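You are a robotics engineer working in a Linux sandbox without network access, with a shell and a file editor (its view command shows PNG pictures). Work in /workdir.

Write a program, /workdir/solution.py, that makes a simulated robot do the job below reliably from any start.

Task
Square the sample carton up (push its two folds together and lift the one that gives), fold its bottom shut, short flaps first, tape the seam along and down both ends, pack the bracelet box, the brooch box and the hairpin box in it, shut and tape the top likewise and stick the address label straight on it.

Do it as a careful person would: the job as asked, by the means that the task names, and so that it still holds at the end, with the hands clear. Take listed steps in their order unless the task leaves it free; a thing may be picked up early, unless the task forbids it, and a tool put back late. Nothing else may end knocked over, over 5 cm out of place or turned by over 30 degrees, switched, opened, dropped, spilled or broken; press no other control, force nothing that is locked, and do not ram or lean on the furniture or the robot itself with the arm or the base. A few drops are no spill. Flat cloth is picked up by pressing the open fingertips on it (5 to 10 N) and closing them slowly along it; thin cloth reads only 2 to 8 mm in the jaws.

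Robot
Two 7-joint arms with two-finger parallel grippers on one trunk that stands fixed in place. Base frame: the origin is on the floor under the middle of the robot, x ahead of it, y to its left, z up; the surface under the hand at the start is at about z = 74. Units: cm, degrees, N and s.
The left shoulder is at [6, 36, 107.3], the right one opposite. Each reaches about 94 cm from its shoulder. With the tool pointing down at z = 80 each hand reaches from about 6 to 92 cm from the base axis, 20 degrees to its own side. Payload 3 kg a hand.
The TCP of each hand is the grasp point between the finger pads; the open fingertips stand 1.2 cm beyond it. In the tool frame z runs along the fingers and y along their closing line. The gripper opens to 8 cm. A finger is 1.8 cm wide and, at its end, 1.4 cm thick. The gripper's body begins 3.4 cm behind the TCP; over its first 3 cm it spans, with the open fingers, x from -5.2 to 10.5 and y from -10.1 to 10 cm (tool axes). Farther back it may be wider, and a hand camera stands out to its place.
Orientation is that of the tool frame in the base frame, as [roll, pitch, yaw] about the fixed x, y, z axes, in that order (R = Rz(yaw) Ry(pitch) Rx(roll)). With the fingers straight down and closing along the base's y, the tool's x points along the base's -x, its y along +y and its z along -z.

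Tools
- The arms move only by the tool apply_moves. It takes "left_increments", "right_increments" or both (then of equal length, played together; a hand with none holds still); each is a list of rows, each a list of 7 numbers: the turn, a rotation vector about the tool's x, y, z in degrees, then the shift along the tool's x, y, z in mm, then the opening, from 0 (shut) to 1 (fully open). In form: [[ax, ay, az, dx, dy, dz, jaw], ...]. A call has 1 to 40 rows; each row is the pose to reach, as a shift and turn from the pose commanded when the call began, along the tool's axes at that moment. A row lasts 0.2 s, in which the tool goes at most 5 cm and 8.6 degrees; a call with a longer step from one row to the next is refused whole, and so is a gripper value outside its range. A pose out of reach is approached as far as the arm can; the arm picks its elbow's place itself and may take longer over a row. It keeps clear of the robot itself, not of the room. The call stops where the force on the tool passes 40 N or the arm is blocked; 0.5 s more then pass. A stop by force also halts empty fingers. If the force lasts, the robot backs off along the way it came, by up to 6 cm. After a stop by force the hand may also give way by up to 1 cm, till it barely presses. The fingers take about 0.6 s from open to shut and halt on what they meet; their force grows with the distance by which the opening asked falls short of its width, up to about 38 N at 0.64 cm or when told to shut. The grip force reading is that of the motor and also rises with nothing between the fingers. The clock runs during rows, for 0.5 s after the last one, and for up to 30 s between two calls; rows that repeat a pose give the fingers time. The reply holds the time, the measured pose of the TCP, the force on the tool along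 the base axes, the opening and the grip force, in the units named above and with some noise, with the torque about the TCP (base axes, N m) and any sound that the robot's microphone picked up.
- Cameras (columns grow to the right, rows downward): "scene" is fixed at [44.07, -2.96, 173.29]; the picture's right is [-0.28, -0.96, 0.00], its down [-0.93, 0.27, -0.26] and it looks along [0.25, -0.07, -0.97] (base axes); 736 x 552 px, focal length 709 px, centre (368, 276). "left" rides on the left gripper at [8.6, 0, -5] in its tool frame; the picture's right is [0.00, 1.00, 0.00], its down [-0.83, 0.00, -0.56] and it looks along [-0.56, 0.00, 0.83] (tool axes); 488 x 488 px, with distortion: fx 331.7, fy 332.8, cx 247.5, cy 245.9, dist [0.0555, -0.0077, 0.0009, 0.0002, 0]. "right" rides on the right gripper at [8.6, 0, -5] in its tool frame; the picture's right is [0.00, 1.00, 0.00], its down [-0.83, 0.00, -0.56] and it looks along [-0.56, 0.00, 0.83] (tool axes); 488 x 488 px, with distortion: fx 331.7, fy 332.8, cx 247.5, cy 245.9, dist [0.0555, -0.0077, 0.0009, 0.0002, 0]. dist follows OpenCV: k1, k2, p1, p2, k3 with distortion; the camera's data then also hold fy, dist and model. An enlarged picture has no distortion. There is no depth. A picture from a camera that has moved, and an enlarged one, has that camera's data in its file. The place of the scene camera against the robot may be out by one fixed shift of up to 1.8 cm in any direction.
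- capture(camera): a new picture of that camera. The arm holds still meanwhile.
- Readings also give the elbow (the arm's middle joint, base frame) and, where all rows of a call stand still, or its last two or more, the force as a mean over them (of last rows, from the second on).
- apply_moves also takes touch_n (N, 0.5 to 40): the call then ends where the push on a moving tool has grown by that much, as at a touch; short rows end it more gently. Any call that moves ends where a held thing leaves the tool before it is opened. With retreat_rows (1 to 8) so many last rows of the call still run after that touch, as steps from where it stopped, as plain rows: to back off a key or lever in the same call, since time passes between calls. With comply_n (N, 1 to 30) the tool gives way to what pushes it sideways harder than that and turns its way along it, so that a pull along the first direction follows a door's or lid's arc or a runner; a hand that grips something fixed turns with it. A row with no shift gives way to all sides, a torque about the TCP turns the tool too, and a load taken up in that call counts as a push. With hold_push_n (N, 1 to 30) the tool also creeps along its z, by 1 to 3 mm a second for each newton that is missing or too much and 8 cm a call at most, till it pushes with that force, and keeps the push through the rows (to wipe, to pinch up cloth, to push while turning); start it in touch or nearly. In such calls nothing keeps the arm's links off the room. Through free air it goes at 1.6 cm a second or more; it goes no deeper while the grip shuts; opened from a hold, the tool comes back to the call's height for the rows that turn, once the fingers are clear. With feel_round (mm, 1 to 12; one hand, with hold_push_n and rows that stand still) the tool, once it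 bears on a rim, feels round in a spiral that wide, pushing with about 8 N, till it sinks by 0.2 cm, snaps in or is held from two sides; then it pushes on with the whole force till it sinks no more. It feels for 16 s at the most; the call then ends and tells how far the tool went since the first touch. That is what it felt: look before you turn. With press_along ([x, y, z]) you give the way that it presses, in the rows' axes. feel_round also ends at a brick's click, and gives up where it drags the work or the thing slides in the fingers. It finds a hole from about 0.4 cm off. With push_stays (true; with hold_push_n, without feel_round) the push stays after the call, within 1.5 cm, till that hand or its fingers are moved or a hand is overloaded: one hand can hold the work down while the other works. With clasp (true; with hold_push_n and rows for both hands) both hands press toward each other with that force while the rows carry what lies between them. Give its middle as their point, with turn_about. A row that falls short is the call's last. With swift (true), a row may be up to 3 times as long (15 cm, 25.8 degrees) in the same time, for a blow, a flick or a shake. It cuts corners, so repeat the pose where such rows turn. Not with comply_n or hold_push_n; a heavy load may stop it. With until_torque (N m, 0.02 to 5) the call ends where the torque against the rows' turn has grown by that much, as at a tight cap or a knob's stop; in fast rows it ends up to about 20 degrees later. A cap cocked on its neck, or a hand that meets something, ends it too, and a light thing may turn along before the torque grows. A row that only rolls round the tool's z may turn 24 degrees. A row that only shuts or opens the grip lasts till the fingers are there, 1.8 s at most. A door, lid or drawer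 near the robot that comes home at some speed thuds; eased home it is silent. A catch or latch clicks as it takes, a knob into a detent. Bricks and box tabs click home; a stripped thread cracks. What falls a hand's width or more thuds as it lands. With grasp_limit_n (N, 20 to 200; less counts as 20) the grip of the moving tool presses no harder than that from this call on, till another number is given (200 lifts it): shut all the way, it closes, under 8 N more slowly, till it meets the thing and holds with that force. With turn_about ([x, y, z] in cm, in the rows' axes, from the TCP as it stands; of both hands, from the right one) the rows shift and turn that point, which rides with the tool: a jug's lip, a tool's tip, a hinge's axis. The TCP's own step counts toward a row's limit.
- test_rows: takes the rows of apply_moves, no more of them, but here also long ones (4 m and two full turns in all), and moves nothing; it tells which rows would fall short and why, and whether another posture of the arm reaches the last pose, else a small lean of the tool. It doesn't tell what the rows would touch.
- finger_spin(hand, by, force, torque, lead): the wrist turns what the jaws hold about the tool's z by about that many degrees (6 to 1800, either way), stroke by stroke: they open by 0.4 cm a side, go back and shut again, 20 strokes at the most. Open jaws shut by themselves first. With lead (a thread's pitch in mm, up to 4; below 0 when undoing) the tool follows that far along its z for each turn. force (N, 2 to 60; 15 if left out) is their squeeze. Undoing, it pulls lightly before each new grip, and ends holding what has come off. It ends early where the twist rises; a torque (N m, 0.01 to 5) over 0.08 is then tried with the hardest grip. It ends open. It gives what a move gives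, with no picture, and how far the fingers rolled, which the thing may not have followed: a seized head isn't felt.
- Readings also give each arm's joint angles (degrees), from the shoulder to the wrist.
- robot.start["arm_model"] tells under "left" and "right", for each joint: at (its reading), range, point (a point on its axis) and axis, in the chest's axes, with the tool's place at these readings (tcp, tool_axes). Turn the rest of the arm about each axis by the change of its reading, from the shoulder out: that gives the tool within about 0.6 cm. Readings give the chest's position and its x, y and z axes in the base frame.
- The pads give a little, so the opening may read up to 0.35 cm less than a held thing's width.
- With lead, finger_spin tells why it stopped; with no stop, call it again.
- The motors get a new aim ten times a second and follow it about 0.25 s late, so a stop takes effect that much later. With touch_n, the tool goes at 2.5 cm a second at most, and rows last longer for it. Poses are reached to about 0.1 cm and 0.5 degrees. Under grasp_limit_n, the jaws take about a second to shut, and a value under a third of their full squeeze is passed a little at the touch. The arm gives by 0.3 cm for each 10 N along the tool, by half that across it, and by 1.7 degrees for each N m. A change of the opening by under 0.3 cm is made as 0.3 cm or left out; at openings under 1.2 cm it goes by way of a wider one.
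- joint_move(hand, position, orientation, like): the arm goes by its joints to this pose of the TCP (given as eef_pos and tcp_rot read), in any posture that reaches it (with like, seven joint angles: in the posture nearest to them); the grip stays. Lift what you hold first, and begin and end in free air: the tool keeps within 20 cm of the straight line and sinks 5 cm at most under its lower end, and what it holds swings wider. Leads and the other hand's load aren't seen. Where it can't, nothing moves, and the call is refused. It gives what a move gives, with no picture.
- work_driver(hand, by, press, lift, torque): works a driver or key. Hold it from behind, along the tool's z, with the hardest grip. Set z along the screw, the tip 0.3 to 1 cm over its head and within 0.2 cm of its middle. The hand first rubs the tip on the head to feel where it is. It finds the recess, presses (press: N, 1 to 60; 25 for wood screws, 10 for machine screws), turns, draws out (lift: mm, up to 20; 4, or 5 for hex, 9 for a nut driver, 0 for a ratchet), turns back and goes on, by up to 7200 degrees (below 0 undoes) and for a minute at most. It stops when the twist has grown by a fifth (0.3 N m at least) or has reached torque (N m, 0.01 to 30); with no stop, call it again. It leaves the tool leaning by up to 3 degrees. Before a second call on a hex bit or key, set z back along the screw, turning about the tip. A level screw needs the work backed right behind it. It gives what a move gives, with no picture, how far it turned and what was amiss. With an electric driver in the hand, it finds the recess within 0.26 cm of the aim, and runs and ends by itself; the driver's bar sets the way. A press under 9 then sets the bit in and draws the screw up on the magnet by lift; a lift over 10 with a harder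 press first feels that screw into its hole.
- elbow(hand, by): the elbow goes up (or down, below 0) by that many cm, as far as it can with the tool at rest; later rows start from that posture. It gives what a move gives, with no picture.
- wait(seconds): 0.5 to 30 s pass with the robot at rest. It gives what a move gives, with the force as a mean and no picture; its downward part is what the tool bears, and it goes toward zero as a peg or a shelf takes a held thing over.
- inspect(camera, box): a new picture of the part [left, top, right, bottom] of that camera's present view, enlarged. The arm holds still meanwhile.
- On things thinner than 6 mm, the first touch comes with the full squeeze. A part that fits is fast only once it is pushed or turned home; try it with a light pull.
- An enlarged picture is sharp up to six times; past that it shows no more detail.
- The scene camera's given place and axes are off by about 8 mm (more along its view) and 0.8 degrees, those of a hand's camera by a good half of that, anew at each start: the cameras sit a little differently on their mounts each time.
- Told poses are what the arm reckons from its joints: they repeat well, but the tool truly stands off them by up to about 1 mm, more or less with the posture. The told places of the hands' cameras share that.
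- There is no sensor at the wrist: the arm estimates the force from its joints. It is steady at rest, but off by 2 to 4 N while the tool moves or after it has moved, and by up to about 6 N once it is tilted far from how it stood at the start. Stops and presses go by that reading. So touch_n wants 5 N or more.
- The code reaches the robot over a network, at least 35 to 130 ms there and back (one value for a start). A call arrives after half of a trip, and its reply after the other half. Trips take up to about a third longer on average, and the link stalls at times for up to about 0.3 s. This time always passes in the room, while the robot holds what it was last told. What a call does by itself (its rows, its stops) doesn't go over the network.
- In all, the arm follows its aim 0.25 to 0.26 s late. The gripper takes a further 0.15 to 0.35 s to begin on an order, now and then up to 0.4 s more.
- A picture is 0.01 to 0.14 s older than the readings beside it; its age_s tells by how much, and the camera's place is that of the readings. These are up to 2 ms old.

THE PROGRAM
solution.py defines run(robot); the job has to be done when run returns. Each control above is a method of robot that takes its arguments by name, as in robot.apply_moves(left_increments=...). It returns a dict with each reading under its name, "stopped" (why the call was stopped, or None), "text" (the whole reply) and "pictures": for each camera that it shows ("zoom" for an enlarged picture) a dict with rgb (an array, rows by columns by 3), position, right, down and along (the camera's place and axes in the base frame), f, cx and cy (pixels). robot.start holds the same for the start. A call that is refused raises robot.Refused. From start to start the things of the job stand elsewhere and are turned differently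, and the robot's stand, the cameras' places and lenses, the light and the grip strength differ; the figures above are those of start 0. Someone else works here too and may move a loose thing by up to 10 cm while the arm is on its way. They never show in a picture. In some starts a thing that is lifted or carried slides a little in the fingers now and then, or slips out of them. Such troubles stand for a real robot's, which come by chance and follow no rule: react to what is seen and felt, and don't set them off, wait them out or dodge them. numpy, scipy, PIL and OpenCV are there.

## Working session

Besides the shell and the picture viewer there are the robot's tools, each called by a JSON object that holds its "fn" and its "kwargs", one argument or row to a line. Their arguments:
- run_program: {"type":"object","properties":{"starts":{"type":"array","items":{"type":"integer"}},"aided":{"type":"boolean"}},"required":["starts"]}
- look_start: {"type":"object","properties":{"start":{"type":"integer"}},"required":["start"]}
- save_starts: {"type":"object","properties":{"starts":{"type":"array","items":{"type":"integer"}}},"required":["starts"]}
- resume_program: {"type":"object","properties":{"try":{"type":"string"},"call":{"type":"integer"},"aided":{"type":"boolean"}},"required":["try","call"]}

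Start 0 reads:
clock: 0.0
left_eef_pos: [66.29, 18.77, 99.88]
left_tcp_rot: [180.0, 0.0, -180.0]
left_ft_force: [0.0, 0.0, 0.0]
left_moment: [0.0, 0.0, 0.0]
left_gripper_width: 8.0
left_grip_force: 0.1
left_joint angles: [11.3, 17.6, 5.1, 106.1, -1.9, 56.4, 17.2]
left_elbow: [22.92, 31.89, 134.9]
right_eef_pos: [54.63, -29.95, 101.22]
right_tcp_rot: [-180.0, 0.0, 180.0]
right_ft_force: [0.0, 0.0, 0.0]
right_moment: [0.0, 0.0, 0.0]
right_gripper_width: 8.0
right_grip_force: 0.1
right_joint angles: [4.1, -5.6, 3.0, 134.4, 0.4, 51.2, 6.8]
right_elbow: [11.09, -35.21, 139.6]
chest position: [-0.01, 0.0, 107.3]
chest axes: [[1.0, 0.0, 0.0], [0.0, 1.0, 0.0], [0.0, 0.0, 1.0]]
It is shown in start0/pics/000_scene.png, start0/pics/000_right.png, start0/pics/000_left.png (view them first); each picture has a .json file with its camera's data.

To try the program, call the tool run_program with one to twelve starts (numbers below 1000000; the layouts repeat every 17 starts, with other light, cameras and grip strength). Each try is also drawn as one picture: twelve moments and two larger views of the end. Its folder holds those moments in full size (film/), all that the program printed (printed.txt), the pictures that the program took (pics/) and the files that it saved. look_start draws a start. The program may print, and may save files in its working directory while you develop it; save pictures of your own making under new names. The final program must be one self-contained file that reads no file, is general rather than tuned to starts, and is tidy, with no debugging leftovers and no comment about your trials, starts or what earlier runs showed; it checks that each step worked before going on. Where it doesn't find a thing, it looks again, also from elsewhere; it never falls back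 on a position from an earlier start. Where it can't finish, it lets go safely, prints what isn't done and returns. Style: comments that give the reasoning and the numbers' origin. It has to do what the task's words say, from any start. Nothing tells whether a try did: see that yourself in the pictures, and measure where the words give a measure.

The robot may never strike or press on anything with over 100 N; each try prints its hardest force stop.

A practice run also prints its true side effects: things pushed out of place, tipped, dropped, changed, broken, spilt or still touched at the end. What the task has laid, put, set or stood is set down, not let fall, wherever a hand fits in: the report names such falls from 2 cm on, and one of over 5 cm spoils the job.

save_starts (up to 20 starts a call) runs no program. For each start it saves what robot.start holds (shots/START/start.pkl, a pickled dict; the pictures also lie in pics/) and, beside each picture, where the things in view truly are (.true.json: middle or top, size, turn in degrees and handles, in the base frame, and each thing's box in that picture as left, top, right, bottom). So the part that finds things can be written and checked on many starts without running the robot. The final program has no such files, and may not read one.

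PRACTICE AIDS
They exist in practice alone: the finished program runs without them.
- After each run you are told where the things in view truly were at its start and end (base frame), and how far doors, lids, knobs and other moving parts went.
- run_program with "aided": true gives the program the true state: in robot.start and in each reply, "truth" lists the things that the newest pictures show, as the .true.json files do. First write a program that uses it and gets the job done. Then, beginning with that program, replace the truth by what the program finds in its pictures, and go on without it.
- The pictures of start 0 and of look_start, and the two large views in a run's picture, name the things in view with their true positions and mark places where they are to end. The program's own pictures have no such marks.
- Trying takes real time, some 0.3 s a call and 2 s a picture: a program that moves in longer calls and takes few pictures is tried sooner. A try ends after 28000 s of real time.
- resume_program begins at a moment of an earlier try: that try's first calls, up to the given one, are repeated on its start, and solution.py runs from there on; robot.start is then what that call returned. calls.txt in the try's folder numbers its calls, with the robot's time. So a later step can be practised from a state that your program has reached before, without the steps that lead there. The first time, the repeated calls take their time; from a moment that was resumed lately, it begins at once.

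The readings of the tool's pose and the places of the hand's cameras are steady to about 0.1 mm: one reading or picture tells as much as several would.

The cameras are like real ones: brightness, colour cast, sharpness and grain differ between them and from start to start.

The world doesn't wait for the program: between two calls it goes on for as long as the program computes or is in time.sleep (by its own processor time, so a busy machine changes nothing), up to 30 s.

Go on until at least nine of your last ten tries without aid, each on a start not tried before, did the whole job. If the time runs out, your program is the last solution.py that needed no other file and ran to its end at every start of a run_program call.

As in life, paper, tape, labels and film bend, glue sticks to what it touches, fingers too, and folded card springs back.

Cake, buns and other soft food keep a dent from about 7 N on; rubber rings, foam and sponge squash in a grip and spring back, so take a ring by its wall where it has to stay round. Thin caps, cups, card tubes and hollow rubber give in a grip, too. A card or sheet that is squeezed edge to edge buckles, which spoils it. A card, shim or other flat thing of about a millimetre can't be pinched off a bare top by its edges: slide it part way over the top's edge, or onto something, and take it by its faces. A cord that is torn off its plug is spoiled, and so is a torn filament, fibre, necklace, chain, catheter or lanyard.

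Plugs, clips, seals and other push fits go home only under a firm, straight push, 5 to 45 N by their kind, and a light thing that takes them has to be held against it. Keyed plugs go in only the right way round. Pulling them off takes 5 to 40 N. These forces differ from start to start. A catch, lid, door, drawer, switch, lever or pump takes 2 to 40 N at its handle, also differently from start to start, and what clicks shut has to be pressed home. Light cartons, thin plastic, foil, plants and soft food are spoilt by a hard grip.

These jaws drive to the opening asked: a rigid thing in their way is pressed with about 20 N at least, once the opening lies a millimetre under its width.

```bash
cd /workdir; ls -laR . | head -50; cat start0/pics/*.json; nproc; free -g; python3 -V
```

```text
.:
total 16
drwxr-xr-x  4 agent agent 4096 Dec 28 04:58 .
drwxr-xr-x 22 root  root  4096 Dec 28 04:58 ..
drwxr-xr-x  2 agent agent 4096 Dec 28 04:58 pics
drwxr-xr-x  3 agent agent 4096 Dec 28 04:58 start0

./pics:
total 8
drwxr-xr-x 2 agent agent 4096 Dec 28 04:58 .
drwxr-xr-x 4 agent agent 4096 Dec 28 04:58 ..

./start0:
total 12
drwxr-xr-x 3 agent agent 4096 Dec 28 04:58 .
drwxr-xr-x 4 agent agent 4096 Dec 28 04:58 ..
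drwxr-xr-x 2 agent agent 4096 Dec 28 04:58 pics

./start0/pics:
total 1284
drwxr-xr-x 2 agent agent   4096 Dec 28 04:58 .
drwxr-xr-x 3 agent agent   4096 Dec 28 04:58 ..
-rw-r--r-- 1 agent agent    271 Jan  1  1970 000_left.json
-rw-r--r-- 1 agent agent 344178 Jan  1  1970 000_left.png
-rw-r--r-- 1 agent agent    273 Jan  1  1970 000_right.json
-rw-r--r-- 1 agent agent 367546 Jan  1  1970 000_right.png
-rw-r--r-- 1 agent agent    197 Jan  1  1970 000_scene.json
-rw-r--r-- 1 agent agent 575051 Jan  1  1970 000_scene.png
{"position": [57.68, 18.76, 104.92], "right": [0.001, 1.0, 0.0006], "down": [0.8273, -0.0011, 0.5617], "along": [0.5617, -0.0001, -0.8273], "f": 331.7, "cx": 247.5, "cy": 245.9, "fy": 332.8, "dist": [0.0555, -0.0077, 0.0009, 0.0002, 0], "model": "radial", "age_s": 0.047}{"position": [46.09, -29.94, 106.15], "right": [0.0011, 1.0, 0.0005], "down": [0.8274, -0.0012, 0.5616], "along": [0.5616, -0.0002, -0.8274], "f": 331.7, "cx": 247.5, "cy": 245.9, "fy": 332.8, "dist": [0.0555, -0.0077, 0.0009, 0.0002, 0], "model": "radial", "age_s": 0.043}{"position": [44.07, -2.96, 173.29], "right": [-0.2808, -0.9598, 0.0], "down": [-0.9265, 0.2711, -0.2608], "along": [0.2503, -0.0732, -0.9654], "f": 709.0, "cx": 368.0, "cy": 276.0, "age_s": 0.127}2
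               total        used        free      shared  buff/cache   available
Mem:               3           0           3           0           0           3
Swap:              0           0           0
Python 3.13.15
```

View /workdir/start0/pics/000_scene.png

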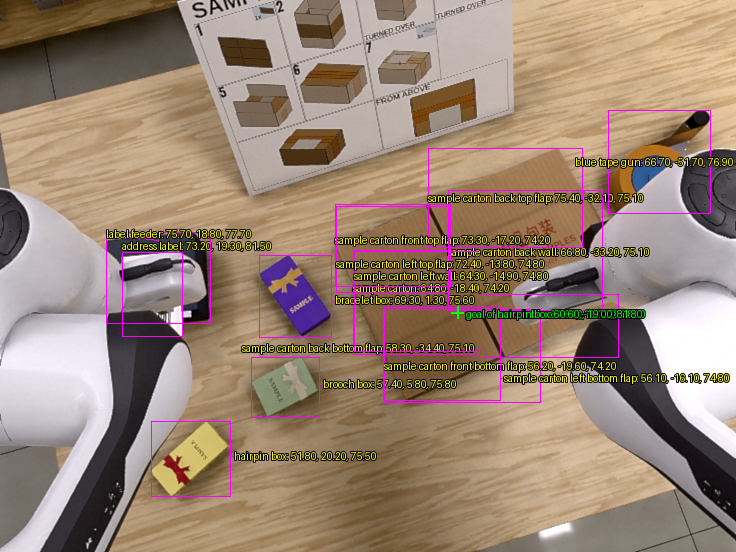

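View /workdir/start0/pics/000_left.png

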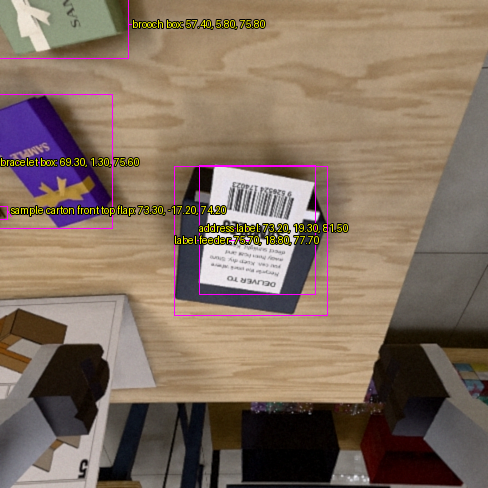

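View /workdir/start0/pics/000_right.png

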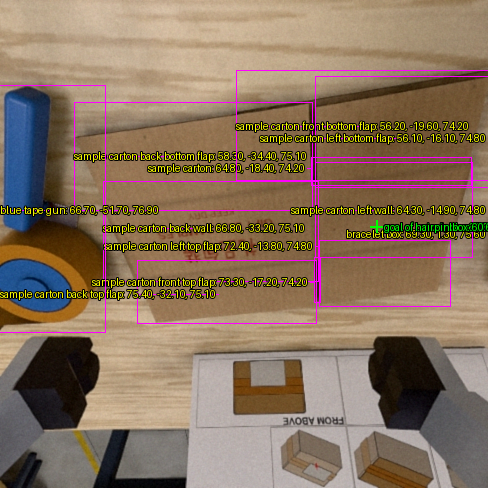

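{"fn": "save_starts", "kwargs": {
  "starts": [0,1,2,3,4,5,6,7,8,9,10,11,12,13,14,15,16]
}}

```text
shots/0: start.pkl, pics/000_scene.true.json, pics/000_right.true.json, pics/000_left.true.json
shots/1: start.pkl, pics/000_scene.true.json, pics/000_right.true.json, pics/000_left.true.json
shots/2: start.pkl, pics/000_scene.true.json, pics/000_right.true.json, pics/000_left.true.json
shots/3: start.pkl, pics/000_scene.true.json, pics/000_right.true.json, pics/000_left.true.json
shots/4: start.pkl, pics/000_scene.true.json, pics/000_right.true.json, pics/000_left.true.json
shots/5: start.pkl, pics/000_scene.true.json, pics/000_right.true.json, pics/000_left.true.json
shots/6: start.pkl, pics/000_scene.true.json, pics/000_right.true.json, pics/000_left.true.json
shots/7: start.pkl, pics/000_scene.true.json, pics/000_right.true.json, pics/000_left.true.json
shots/8: start.pkl, pics/000_scene.true.json, pics/000_right.true.json, pics/000_left.true.json
shots/9: start.pkl, pics/000_scene.true.json, pics/000_right.true.json, pics/000_left.true.json
shots/10: start.pkl, pics/000_scene.true.json, pics/000_right.true.json, pics/000_left.true.json
shots/11: start.pkl, pics/000_scene.true.json, pics/000_right.true.json, pics/000_left.true.json
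shots/12: start.pkl, pics/000_scene.true.json, pics/000_right.true.json, pics/000_left.true.json
shots/13: start.pkl, pics/000_scene.true.json, pics/000_right.true.json, pics/000_left.true.json
shots/14: start.pkl, pics/000_scene.true.json, pics/000_right.true.json, pics/000_left.true.json
shots/15: start.pkl, pics/000_scene.true.json, pics/000_right.true.json, pics/000_left.true.json
shots/16: start.pkl, pics/000_scene.true.json, pics/000_right.true.json, pics/000_left.true.json
```

```bash
cd /workdir; ls -R shots | head -30; cat shots/0/pics/*scene*.true.json; python3 -c "
import pickle
d=pickle.load(open('shots/0/start.pkl','rb'))
for k,v in d.items():
    if k!='pictures': print(k,v)
"; pip list 2>/dev/null
```

```text
shots:
0
1
10
11
12
13
14
15
16
2
3
4
5
6
7
8
9

shots/0:
pics
start.pkl

shots/0/pics:
000_left.json
000_left.png
000_left.true.json
000_right.json
000_right.png
000_right.true.json
{"time_s": 0.0, "things": [{"name": "sample carton", "centre": [64.8, -18.4, 74.2], "size": [22.0, 9.6, 0.4], "yaw": -82.0, "tilt": 0, "foot_top_z": [74.0, 74.3], "box": [353, 250, 479, 354]}, {"name": "bracelet box", "centre": [69.3, 1.3, 75.6], "size": [5.0, 10.5, 3.2], "yaw": -71.0, "tilt": 0, "foot_top_z": [74.0, 77.2], "box": [259, 255, 331, 337]}, {"name": "sample carton inside", "top": [60.6, -19.0, 81.8], "size": [20.8, 13.8], "yaw": -82.0}, {"name": "brooch box", "centre": [57.4, 5.8, 75.8], "size": [5.2, 7.5, 3.6], "yaw": -169.0, "tilt": 0, "foot_top_z": [74.0, 77.6], "box": [251, 357, 319, 417]}, {"name": "hairpin box", "centre": [51.8, 20.2, 75.5], "size": [4.4, 9.5, 3.0], "yaw": 26.0, "tilt": 0, "foot_top_z": [74.0, 77.0], "box": [151, 421, 230, 496]}, {"name": "address label", "centre": [73.2, 19.3, 81.5], "size": [7.6, 11.4, 0.0], "yaw": -100.0, "tilt": 0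, "foot_top_z": [81.4, 81.6], "box": [122, 252, 182, 336]}, {"name": "label feeder", "centre": [75.7, 18.8, 77.7], "size": [12.0, 11.8, 7.5], "yaw": -100.0, "tilt": 0, "foot_top_z": [74.0, 81.5], "box": [106, 232, 210, 323]}, {"name": "sample carton back bottom flap", "centre": [58.3, -34.4, 75.1], "handles": [[55.8, -38.4, 75.1]], "moves": "turns", "axis": [0.14, -0.99, 0.0], "pivot": [62.1, -33.9, 75.1], "now": 0.0, "shut_open": [90.0, 0.0], "box": [481, 294, 618, 357]}, {"name": "sample carton front bottom flap", "centre": [56.2, -19.6, 74.2], "handles": [[52.8, -16.5, 74.2]], "moves": "turns", "axis": [-0.14, 0.99, 0.0], "pivot": [60.0, -19.1, 74.2], "now": 0.0, "shut_open": [90.0, 0.0], "box": [384, 309, 540, 402]}, {"name": "sample carton back wall", "centre": [66.8, -33.2, 75.1], "moves": "turns", "axis": [-0.99, -0.14, 0.0], "pivot": [68.4, -44.1, 74.9], "now": 178.0, "shut_open": [90.0, 0.0], "box": [448, 190, 602, 310]}, {"name": "sample carton left bottom flap", "centre": [56.1, -16.1, 74.8], "handles": [[53.5, -18.9, 74.9]], "moves": "turns", "axis": [0.14, -0.99, 0.03], "pivot": [59.9, -15.5, 74.8], "now": 0.0, "shut_open": [90.0, 0.0], "box": [383, 307, 500, 400]}, {"name": "sample carton left wall", "centre": [64.3, -14.9, 74.8], "moves": "turns", "axis": [-0.99, -0.14, 0.0], "pivot": [65.3, -22.4, 74.9], "now": 2.0, "shut_open": [90.0, 0.0], "box": [354, 251, 477, 351]}, {"name": "sample carton back top flap", "centre": [75.4, -32.1, 75.1], "handles": [[78.3, -31.6, 75.1]], "moves": "turns", "axis": [-0.14, 0.99, 0.0], "pivot": [71.6, -32.6, 75.1], "now": 0.0, "shut_open": [90.0, 0.0], "box": [428, 148, 582, 247]}, {"name": "sample carton front top flap", "centre": [73.3, -17.2, 74.2], "handles": [[76.3, -16.8, 74.2]], "moves": "turns", "axis": [0.14, -0.99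, 0.0], "pivot": [69.5, -17.7, 74.2], "now": 0.0, "shut_open": [90.0, 0.0], "box": [335, 204, 450, 286]}, {"name": "sample carton left top flap", "centre": [72.4, -13.8, 74.8], "handles": [[75.4, -13.4, 74.8]], "moves": "turns", "axis": [-0.14, 0.99, -0.03], "pivot": [68.7, -14.3, 74.8], "now": 0.0, "shut_open": [90.0, 0.0], "box": [336, 206, 448, 292]}, {"name": "blue tape gun", "centre": [66.7, -51.7, 76.9], "size": [30.7, 12.5, 5.8], "yaw": -23.0, "tilt": 0, "foot_top_z": [74.0, 79.8], "handles": [[57.4, -49.6, 76.9]], "box": [608, 110, 710, 213]}]}stopped None
text clock: 0.0
left_eef_pos: [66.29, 18.77, 99.88]
left_tcp_rot: [180.0, 0.0, -180.0]
left_ft_force: [0.0, 0.0, 0.0]
left_moment: [0.0, 0.0, 0.0]
left_gripper_width: 8.0
left_grip_force: 0.1
left_joint angles: [11.3, 17.6, 5.1, 106.1, -1.9, 56.4, 17.2]
left_elbow: [22.92, 31.89, 134.9]
right_eef_pos: [54.63, -29.95, 101.22]
right_tcp_rot: [-180.0, 0.0, 180.0]
right_ft_force: [0.0, 0.0, 0.0]
right_moment: [0.0, 0.0, 0.0]
right_gripper_width: 8.0
right_grip_force: 0.1
right_joint angles: [4.1, -5.6, 3.0, 134.4, 0.4, 51.2, 6.8]
right_elbow: [11.09, -35.21, 139.6]
chest position: [-0.01, 0.0, 107.3]
chest axes: [[1.0, 0.0, 0.0], [0.0, 1.0, 0.0], [0.0, 0.0, 1.0]]
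clock 0.0
left_eef_pos [66.29, 18.77, 99.88]
left_tcp_rot [180.0, 0.0, -180.0]
left_ft_force [0.0, 0.0, 0.0]
left_moment [0.0, 0.0, 0.0]
left_gripper_width 8.0
left_grip_force 0.1
left_joint angles [11.3, 17.6, 5.1, 106.1, -1.9, 56.4, 17.2]
left_elbow [22.92, 31.89, 134.9]
right_eef_pos [54.63, -29.95, 101.22]
right_tcp_rot [-180.0, 0.0, 180.0]
right_ft_force [0.0, 0.0, 0.0]
right_moment [0.0, 0.0, 0.0]
right_gripper_width 8.0
right_grip_force 0.1
right_joint angles [4.1, -5.6, 3.0, 134.4, 0.4, 51.2, 6.8]
right_elbow [11.09, -35.21, 139.6]
chest position [-0.01, 0.0, 107.3]
chest axes [[1.0, 0.0, 0.0], [0.0, 1.0, 0.0], [0.0, 0.0, 1.0]]
arm_model {'left': {'at': [11.29, 17.56, 5.09, 106.09, -1.85, 56.45, 17.17], 'range': [[-164.0, 164.0], [-99.0, 99.0], [-164.0, 164.0], [6.0, 174.0], [-164.0, 164.0], [-33.0, 179.0], [-209.0, 119.0]], 'point': [[6.0, 36.0, 0.0], [6.0, 36.0, 0.0], [15.35, 34.13, 30.13], [22.89, 31.88, 27.65], [57.89, 21.35, 13.29], [57.89, 21.35, 13.29], [66.3, 18.76, 2.58]], 'axis': [[0.0, 0.0, -1.0], [0.1957, 0.9807, 0.0], [-0.2958, 0.059, -0.9534], [0.2779, 0.9602, -0.0268], [-0.7961, 0.2458, 0.5529], [0.2952, 0.9555, 0.0002], [0.0002, -0.0003, 1.0]], 'slides': [False, False, False, False, False, False, False], 'tcp': [66.3, 18.76, -7.42], 'tool_axes': [[-1.0, 0.0, 0.0002], [0.0, 1.0, 0.0003], [-0.0002, 0.0003, -1.0]]}, 'right': {'at': [4.1, -5.61, 2.96, 134.4, 0.4, 51.23, 6.82], 'range': [[-164.0, 164.0], [-99.0, 99.0], [-164.0, 164.0], [6.0, 174.0], [-164.0, 164.0], [-33.0, 179.0], [-209.0, 119.0]], 'point': [[6.0, -36.0, 0.0], [6.0, -36.0, 0.0], [2.92, -36.22, 31.45], [11.07, -35.21, 32.25], [45.91, -31.0, 14.62], [45.91, -31.0, 14.62], [54.64, -29.95, 3.92]], 'axis': [[0.0, 0.0, 1.0], [-0.0714, 0.9974, 0.0], [-0.0975, -0.007, 0.9952], [-0.1226, 0.9925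, -0.005], [0.7739, 0.0924, -0.6266], [-0.1182, 0.993, 0.0004], [-0.0006, 0.0003, -1.0]], 'slides': [False, False, False, False, False, False, False], 'tcp': [54.64, -29.95, -6.08], 'tool_axes': [[-1.0, 0.0005, 0.0006], [0.0005, 1.0, 0.0003], [-0.0006, 0.0003, -1.0]]}}
```

```bash
cd /workdir; mkdir -p tools view; cat > tools/montage.py <<'E'
import sys
from PIL import Image, ImageDraw
def montage(files,out,cols=3,scale=1.0,labels=None):
    ims=[Image.open(f).convert('RGB') if isinstance(f,str) else f for f in files]
    ims=[i.resize((int(i.width*scale),int(i.height*scale)),Image.LANCZOS) for i in ims]
    w=max(i.width for i in ims);h=max(i.height for i in ims)
    rows=(len(ims)+cols-1)//cols
    M=Image.new('RGB',(w*cols,h*rows))
    for k,i in enumerate(ims):
        d=ImageDraw.Draw(i)
        l=labels[k] if labels else (files[k][-28:] if isinstance(files[k],str) else str(k))
        d.rectangle([0,0,6*len(l)+4,12],fill=(0,0,0)); d.text((2,0),l,fill=(255,255,0))
        M.paste(i,((k%cols)*w,(k//cols)*h))
    M.save(out)
if __name__=='__main__':
    montage(sys.argv[4:],sys.argv[1],int(sys.argv[2]),float(sys.argv[3]))
E
python3 tools/montage.py view/m1.jpg 3 0.85 shots/{0,1,2,3,4,5,6,7,8}/pics/000_scene.png
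python3 tools/montage.py view/m2.jpg 3 0.85 shots/{9,10,11,12,13,14,15,16}/pics/000_scene.png
python3 - <<'E'
import json,glob
for s in range(17):
    T={}
    for c in ('scene','left','right'):
        for t in json.load(open(f'shots/{s}/pics/000_{c}.true.json'))['things']: T[t['name']]=t
    print('--',s, json.load(open(f'shots/{s}/pics/000_scene.json'))['position'], json.load(open(f'shots/{s}/pics/000_scene.json'))['f'])
    for n,t in T.items():
        if 'flap' in n or 'wall' in n: continue
        print('  ',n,t.get('centre',t.get('top')),t['size'],t['yaw'],t.get('handles',''))
E
python3 -c "import cv2,scipy,numpy;print(cv2.__version__,scipy.__version__,numpy.__version__)"; python3 -c "import mujoco"; python3 -c "import matplotlib"
```

```text
-- 0 [44.07, -2.96, 173.29] 709.0
   sample carton [64.8, -18.4, 74.2] [22.0, 9.6, 0.4] -82.0 
   bracelet box [69.3, 1.3, 75.6] [5.0, 10.5, 3.2] -71.0 
   sample carton inside [60.6, -19.0, 81.8] [20.8, 13.8] -82.0 
   brooch box [57.4, 5.8, 75.8] [5.2, 7.5, 3.6] -169.0 
   hairpin box [51.8, 20.2, 75.5] [4.4, 9.5, 3.0] 26.0 
   address label [73.2, 19.3, 81.5] [7.6, 11.4, 0.0] -100.0 
   label feeder [75.7, 18.8, 77.7] [12.0, 11.8, 7.5] -100.0 
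   blue tape gun [66.7, -51.7, 76.9] [30.7, 12.5, 5.8] -23.0 [[57.4, -49.6, 76.9]]
-- 1 [9.66, 20.06, 158.99] 592.9
   bracelet box [63.6, -7.4, 75.6] [5.0, 10.5, 3.2] 43.0 
   sample carton inside [56.8, -27.4, 81.8] [20.8, 13.8] -172.0 
   brooch box [49.9, 20.5, 75.8] [5.2, 7.5, 3.6] -126.0 
   hairpin box [48.9, 7.1, 75.5] [4.4, 9.5, 3.0] 39.0 
   address label [79.3, 2.9, 81.5] [7.6, 11.4, 0.0] -65.0 
   label feeder [81.7, 3.9, 77.7] [12.0, 11.8, 7.5] -65.0 
   blue tape gun [63.8, -63.4, 76.9] [30.7, 12.5, 5.8] -9.0 [[54.3, -63.6, 76.9]]
-- 2 [45.92, -10.01, 173.6] 708.7
   bracelet box [69.7, -5.2, 75.6] [5.0, 10.5, 3.2] 139.0 
   sample carton inside [70.3, -24.6, 81.8] [20.8, 13.8] -175.0 
   brooch box [55.0, -9.6, 75.8] [5.2, 7.5, 3.6] 152.0 
   hairpin box [65.8, 8.3, 75.5] [4.4, 9.5, 3.0] 34.0 
   address label [84.4, -2.2, 81.5] [7.6, 11.4, 0.0] -84.0 
   label feeder [87.0, -1.9, 77.7] [12.0, 11.8, 7.5] -84.0 
-- 3 [49.15, -49.1, 170.11] 758.3
   sample carton [72.8, -31.5, 74.2] [22.0, 9.6, 0.4] -86.0 
   bracelet box [73.4, -12.1, 75.6] [5.0, 10.5, 3.2] -14.0 
   sample carton inside [68.6, -31.8, 81.8] [20.8, 13.8] -86.0 
   brooch box [63.6, -8.8, 75.8] [5.2, 7.5, 3.6] 126.0 
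   hairpin box [69.7, 8.7, 75.5] [4.4, 9.5, 3.0] -90.0 
   address label [84.8, -0.9, 81.5] [7.6, 11.4, 0.0] -92.0 
   label feeder [87.4, -1.0, 77.7] [12.0, 11.8, 7.5] -92.0 
-- 4 [44.98, 6.27, 174.04] 633.7
   sample carton [66.5, -14.0, 74.2] [22.0, 9.6, 0.4] -93.0 
   bracelet box [68.0, 6.8, 75.6] [5.0, 10.5, 3.2] 150.0 
   sample carton inside [62.3, -13.8, 81.8] [20.8, 13.8] -93.0 
   brooch box [51.8, 11.8, 75.8] [5.2, 7.5, 3.6] -61.0 
   hairpin box [51.0, 26.4, 75.5] [4.4, 9.5, 3.0] 151.0 
   address label [78.5, 17.6, 81.5] [7.6, 11.4, 0.0] -98.0 
   label feeder [81.0, 17.2, 77.7] [12.0, 11.8, 7.5] -98.0 
   blue tape gun [68.7, -51.2, 76.9] [30.7, 12.5, 5.8] 13.0 [[60.0, -55.0, 76.9]]
-- 5 [46.64, -11.75, 174.84] 758.3
   sample carton [62.5, -17.8, 74.2] [22.0, 9.6, 0.4] -71.0 
   bracelet box [71.6, 7.7, 75.6] [5.0, 10.5, 3.2] -147.0 
   sample carton inside [58.5, -19.2, 81.8] [20.8, 13.8] -71.0 
   brooch box [57.3, 6.3, 75.8] [5.2, 7.5, 3.6] -18.0 
   hairpin box [60.4, 27.7, 75.5] [4.4, 9.5, 3.0] -96.0 
   address label [82.8, 13.3, 81.5] [7.6, 11.4, 0.0] -93.0 
   label feeder [85.4, 13.2, 77.7] [12.0, 11.8, 7.5] -93.0 
   blue tape gun [65.3, -52.8, 76.9] [30.7, 12.5, 5.8] -8.0 [[55.8, -53.2, 76.9]]
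-- 6 [39.59, -14.66, 174.53] 758.3
   sample carton [71.0, -31.8, 74.2] [22.0, 9.6, 0.4] -111.0 
   bracelet box [60.3, -10.1, 75.6] [5.0, 10.5, 3.2] -139.0 
   sample carton inside [67.1, -30.3, 81.8] [20.8, 13.8] -111.0 
   brooch box [48.7, -9.7, 75.8] [5.2, 7.5, 3.6] -76.0 
   hairpin box [56.6, 13.1, 75.5] [4.4, 9.5, 3.0] -44.0 
   address label [85.1, -2.9, 81.5] [7.6, 11.4, 0.0] -95.0 
-- 7 [45.52, 6.44, 194.63] 758.3
   sample carton [76.2, -26.4, 74.2] [22.0, 9.6, 0.4] -102.0 
   bracelet box [76.1, 2.2, 75.6] [5.0, 10.5, 3.2] -4.0 
   sample carton inside [72.1, -25.5, 81.8] [20.8, 13.8] -102.0 
   brooch box [81.3, 18.9, 75.8] [5.2, 7.5, 3.6] 95.0 
   hairpin box [53.8, -6.1, 75.5] [4.4, 9.5, 3.0] -114.0 
   address label [89.1, 1.3, 81.5] [7.6, 11.4, 0.0] -115.0 
-- 8 [41.0, -10.45, 171.74] 615.9
   sample carton [57.3, -29.7, 74.2] [22.0, 9.6, 0.4] -55.0 
   bracelet box [47.2, -10.7, 75.6] [5.0, 10.5, 3.2] 102.0 
   sample carton inside [53.8, -32.2, 81.8] [20.8, 13.8] -55.0 
   brooch box [65.1, 2.0, 75.8] [5.2, 7.5, 3.6] 123.0 
   hairpin box [50.5, -0.1, 75.5] [4.4, 9.5, 3.0] 126.0 
   address label [77.3, 0.6, 81.5] [7.6, 11.4, 0.0] -115.0 
   label feeder [79.7, -0.4, 77.7] [12.0, 11.8, 7.5] -115.0 
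-- 9 [48.95, 2.25, 172.22] 682.9
   bracelet box [67.8, -0.3, 75.6] [5.0, 10.5, 3.2] -85.0 
   sample carton inside [72.3, -15.2, 81.8] [20.8, 13.8] -159.0 
   brooch box [64.7, 12.2, 75.8] [5.2, 7.5, 3.6] 116.0 
   hairpin box [65.9, 22.2, 75.5] [4.4, 9.5, 3.0] -113.0 
   address label [91.0, 11.4, 81.5] [7.6, 11.4, 0.0] -78.0 
   blue tape gun [77.8, -54.1, 76.9] [30.7, 12.5, 5.8] -3.0 [[68.3, -55.3, 76.9]]
   label feeder [93.6, 12.0, 77.7] [12.0, 11.8, 7.5] -78.0 
   leaflet [103.4, -23.0, 87.3] [42.0, 19.3, 26.5] -85.0 
-- 10 [48.07, -86.13, 135.17] 711.5
   sample carton [64.6, -25.4, 74.2] [22.0, 9.6, 0.4] -94.0 
   bracelet box [73.5, -1.5, 75.6] [5.0, 10.5, 3.2] -75.0 
   sample carton inside [60.4, -25.1, 81.8] [20.8, 13.8] -94.0 
   brooch box [65.2, 13.9, 75.8] [5.2, 7.5, 3.6] -99.0 
   hairpin box [51.2, -7.2, 75.5] [4.4, 9.5, 3.0] 92.0 
   address label [84.9, 8.6, 81.5] [7.6, 11.4, 0.0] -89.0 
   label feeder [87.5, 8.7, 77.7] [12.0, 11.8, 7.5] -89.0 
-- 11 [52.07, -21.34, 175.2] 758.3
   sample carton [76.6, -21.5, 74.2] [22.0, 9.6, 0.4] -99.0 
   bracelet box [74.1, -0.4, 75.6] [5.0, 10.5, 3.2] -32.0 
   sample carton inside [72.4, -20.9, 81.8] [20.8, 13.8] -99.0 
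   brooch box [62.7, -3.1, 75.8] [5.2, 7.5, 3.6] 94.0 
   hairpin box [73.9, 14.4, 75.5] [4.4, 9.5, 3.0] -169.0 
   address label [88.4, 9.3, 81.5] [7.6, 11.4, 0.0] -98.0 
   label feeder [91.0, 8.9, 77.7] [12.0, 11.8, 7.5] -98.0 
-- 12 [52.8, -19.58, 175.0] 575.5
   sample carton [63.1, -24.3, 74.2] [22.0, 9.6, 0.4] -62.0 
   bracelet box [67.3, -3.8, 75.6] [5.0, 10.5, 3.2] -69.0 
   sample carton inside [59.4, -26.3, 81.8] [20.8, 13.8] -62.0 
   brooch box [59.4, 14.4, 75.8] [5.2, 7.5, 3.6] -2.0 
   hairpin box [71.6, 16.2, 75.5] [4.4, 9.5, 3.0] -143.0 
   address label [88.0, 6.0, 81.5] [7.6, 11.4, 0.0] -62.0 
   blue tape gun [76.6, -56.6, 76.9] [30.7, 12.5, 5.8] 18.0 [[68.2, -61.1, 76.9]]
-- 13 [30.74, 7.88, 205.58] 758.3
   bracelet box [59.8, -7.0, 75.6] [5.0, 10.5, 3.2] -177.0 
   sample carton inside [75.7, -24.3, 81.8] [20.8, 13.8] -157.0 
   brooch box [45.8, 0.4, 75.8] [5.2, 7.5, 3.6] -57.0 
   hairpin box [83.0, 20.6, 75.5] [4.4, 9.5, 3.0] 166.0 
   address label [78.4, 3.5, 81.5] [7.6, 11.4, 0.0] -96.0 
   label feeder [81.0, 3.2, 77.7] [12.0, 11.8, 7.5] -96.0 
-- 14 [38.64, 18.72, 173.25] 538.0
   sample carton [60.2, -18.6, 74.2] [22.0, 9.6, 0.4] -101.0 
   bracelet box [52.6, 10.9, 75.6] [5.0, 10.5, 3.2] -41.0 
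   sample carton inside [56.1, -17.9, 81.8] [20.8, 13.8] -101.0 
   brooch box [64.7, -0.6, 75.8] [5.2, 7.5, 3.6] 37.0 
   hairpin box [59.0, 26.7, 75.5] [4.4, 9.5, 3.0] 178.0 
   address label [80.5, 9.7, 81.5] [7.6, 11.4, 0.0] -108.0 
   label feeder [82.9, 8.9, 77.7] [12.0, 11.8, 7.5] -108.0 
   blue tape gun [63.1, -55.5, 76.9] [30.7, 12.5, 5.8] 7.0 [[54.0, -58.4, 76.9]]
-- 15 [26.39, 19.85, 204.85] 758.3
   sample carton [68.3, -8.3, 74.2] [22.0, 9.6, 0.4] -91.0 
   bracelet box [71.2, 10.9, 75.6] [5.0, 10.5, 3.2] -99.0 
   sample carton inside [64.1, -8.2, 81.8] [20.8, 13.8] -91.0 
   brooch box [53.4, 9.0, 75.8] [5.2, 7.5, 3.6] -12.0 
   hairpin box [68.7, 27.9, 75.5] [4.4, 9.5, 3.0] 110.0 
   address label [86.0, 8.8, 81.5] [7.6, 11.4, 0.0] -74.0 
   label feeder [88.5, 9.5, 77.7] [12.0, 11.8, 7.5] -74.0 
   blue tape gun [70.3, -54.0, 76.9] [30.7, 12.5, 5.8] 24.0 [[62.4, -59.4, 76.9]]
-- 16 [35.55, -12.2, 170.34] 758.3
   sample carton [69.8, -32.6, 74.2] [22.0, 9.6, 0.4] -108.0 
   bracelet box [57.3, -14.4, 75.6] [5.0, 10.5, 3.2] 70.0 
   sample carton inside [65.8, -31.3, 81.8] [20.8, 13.8] -108.0 
   brooch box [69.8, -8.7, 75.8] [5.2, 7.5, 3.6] -6.0 
   hairpin box [68.8, 7.2, 75.5] [4.4, 9.5, 3.0] 11.0 
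   address label [81.8, -0.3, 81.5] [7.6, 11.4, 0.0] -86.0 
   label feeder [84.4, -0.2, 77.7] [12.0, 11.8, 7.5] -86.0 
4.12.0 1.16.1 2.3.5Traceback (most recent call last):
  File "<string>", line 1, in <module>
    import matplotlib
ModuleNotFoundError: No module named 'matplotlib'
```

View /workdir/view/m1.jpg

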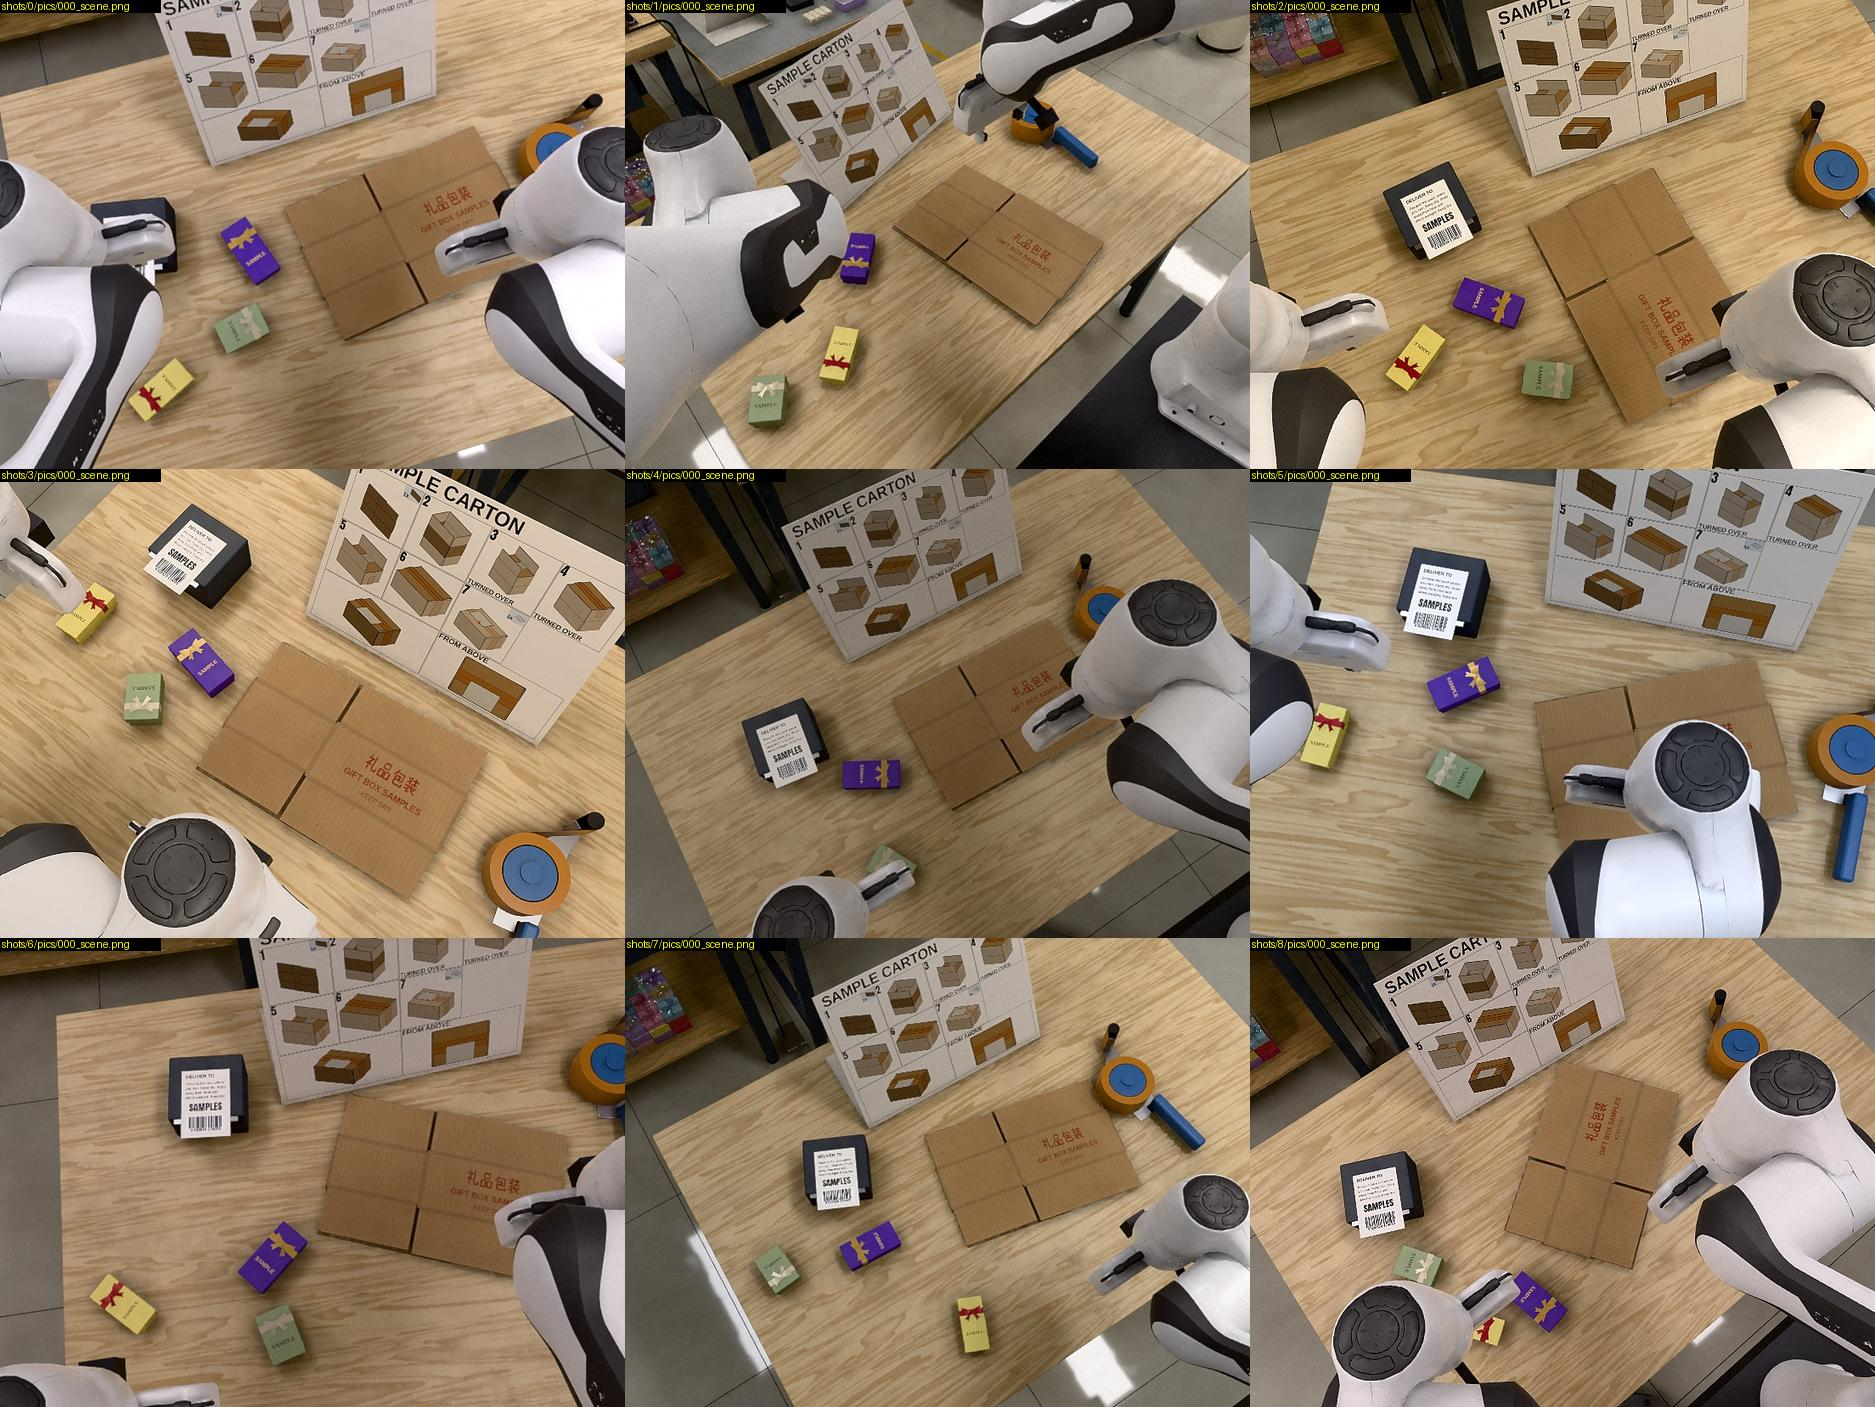

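View /workdir/view/m2.jpg

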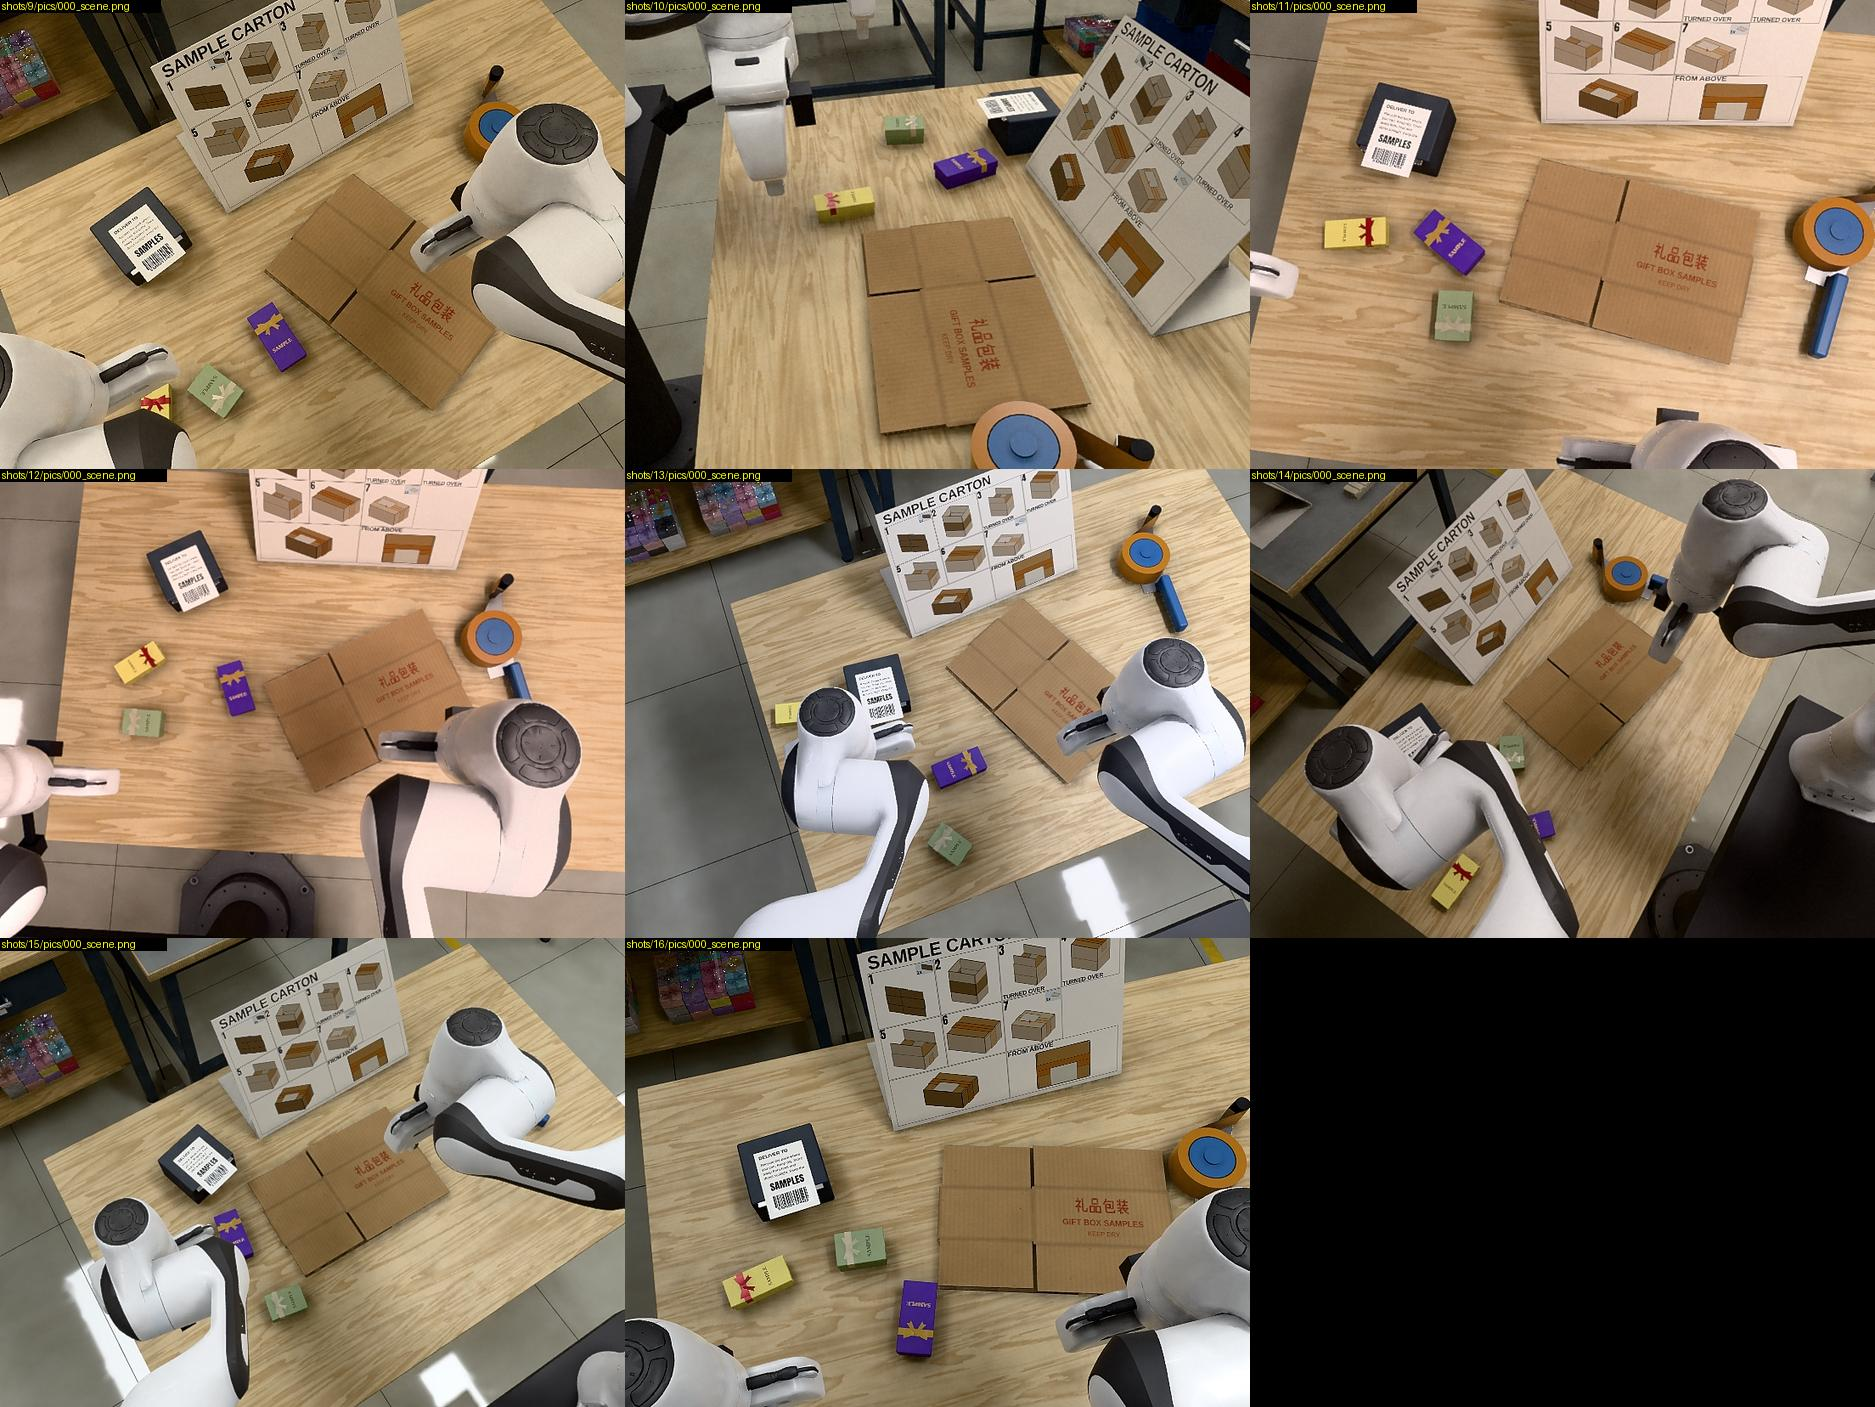

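```bash
cd /workdir; python3 -c "import mujoco;print(mujoco.__version__)"
cat > base.py <<'E'
import math, time
import numpy as np
import cv2
from scipy.spatial.transform import Rotation as Rot
np.set_printoptions(precision=2, suppress=True, linewidth=150)
def V(*a): return np.array(a, float)
def unit(v):
    v = np.asarray(v, float); return v / np.linalg.norm(v)
X, Y, Z = np.eye(3)
def rot(axis, deg): return Rot.from_rotvec(unit(axis) * math.radians(deg)).as_matrix()
def frame(z, y):
    z = unit(z); y = unit(np.asarray(y, float) - z * np.dot(y, z))
    return np.column_stack([np.cross(y, z), y, z])
def frame_zx(z, x):
    z = unit(z); x = unit(np.asarray(x, float) - z * np.dot(x, z))
    return np.column_stack([x, np.cross(z, x), z])
DOWN = frame(-Z, Y)
def down(yaw): return rot(Z, yaw) @ DOWN
def ang(Ra, Rb): return math.degrees(np.linalg.norm(Rot.from_matrix(Ra.T @ Rb).as_rotvec()))
class Bot:
    def __init__(s, robot):
        s.r = robot; s.last = robot.start; s.cmd = {}; s.jaw = {}; s.truth = {}
        s.take(robot.start)
        for h in ('left', 'right'):
            s.cmd[h] = s.pose(h); s.jaw[h] = min(1, s.last[h + '_gripper_width'] / 8)
    def take(s, rep):
        if 'left_eef_pos' in rep: s.last = rep
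        tr = rep.get('truth')
        if tr:
            for t in (tr['things'] if isinstance(tr, dict) else tr): s.truth[t['name']] = t
        return rep
    def pose(s, h):
        return V(*s.last[h + '_eef_pos']), Rot.from_euler('xyz', s.last[h + '_tcp_rot'], degrees=True).as_matrix()
E
cat > solution.py <<'E'
import os, sys
def run(robot):
    print(os.getcwd(), os.listdir('.'), os.path.exists('/workdir/base.py'), sys.version)
    print([a for a in dir(robot) if not a.startswith('_')])
    print(robot.start.get('truth'))
    r = robot.apply_moves(left_increments=[[0,0,0,10*i,10*i,-5*i,1] for i in range(1,10)], right_increments=[[0,0,0,10*i,-10*i,-5*i,1] for i in range(1,10)])
    print(r['text']); print(r.keys(), r['pictures'].keys()); print(r.get('truth'))
    r = robot.test_rows(left_increments=[[0,0,0,-500,0,0,1],[0,0,0,0,0,0,1]])
    print(r)
    r = robot.capture(camera='scene'); print(r['text']); print(r.keys())
    r = robot.inspect(camera='scene', box=[170,0,530,200]); print(r['text']); print({k:(v if k!='rgb' else v.shape) for k,v in r['pictures']['zoom'].items()})
E
```

```text
3.10.0
```

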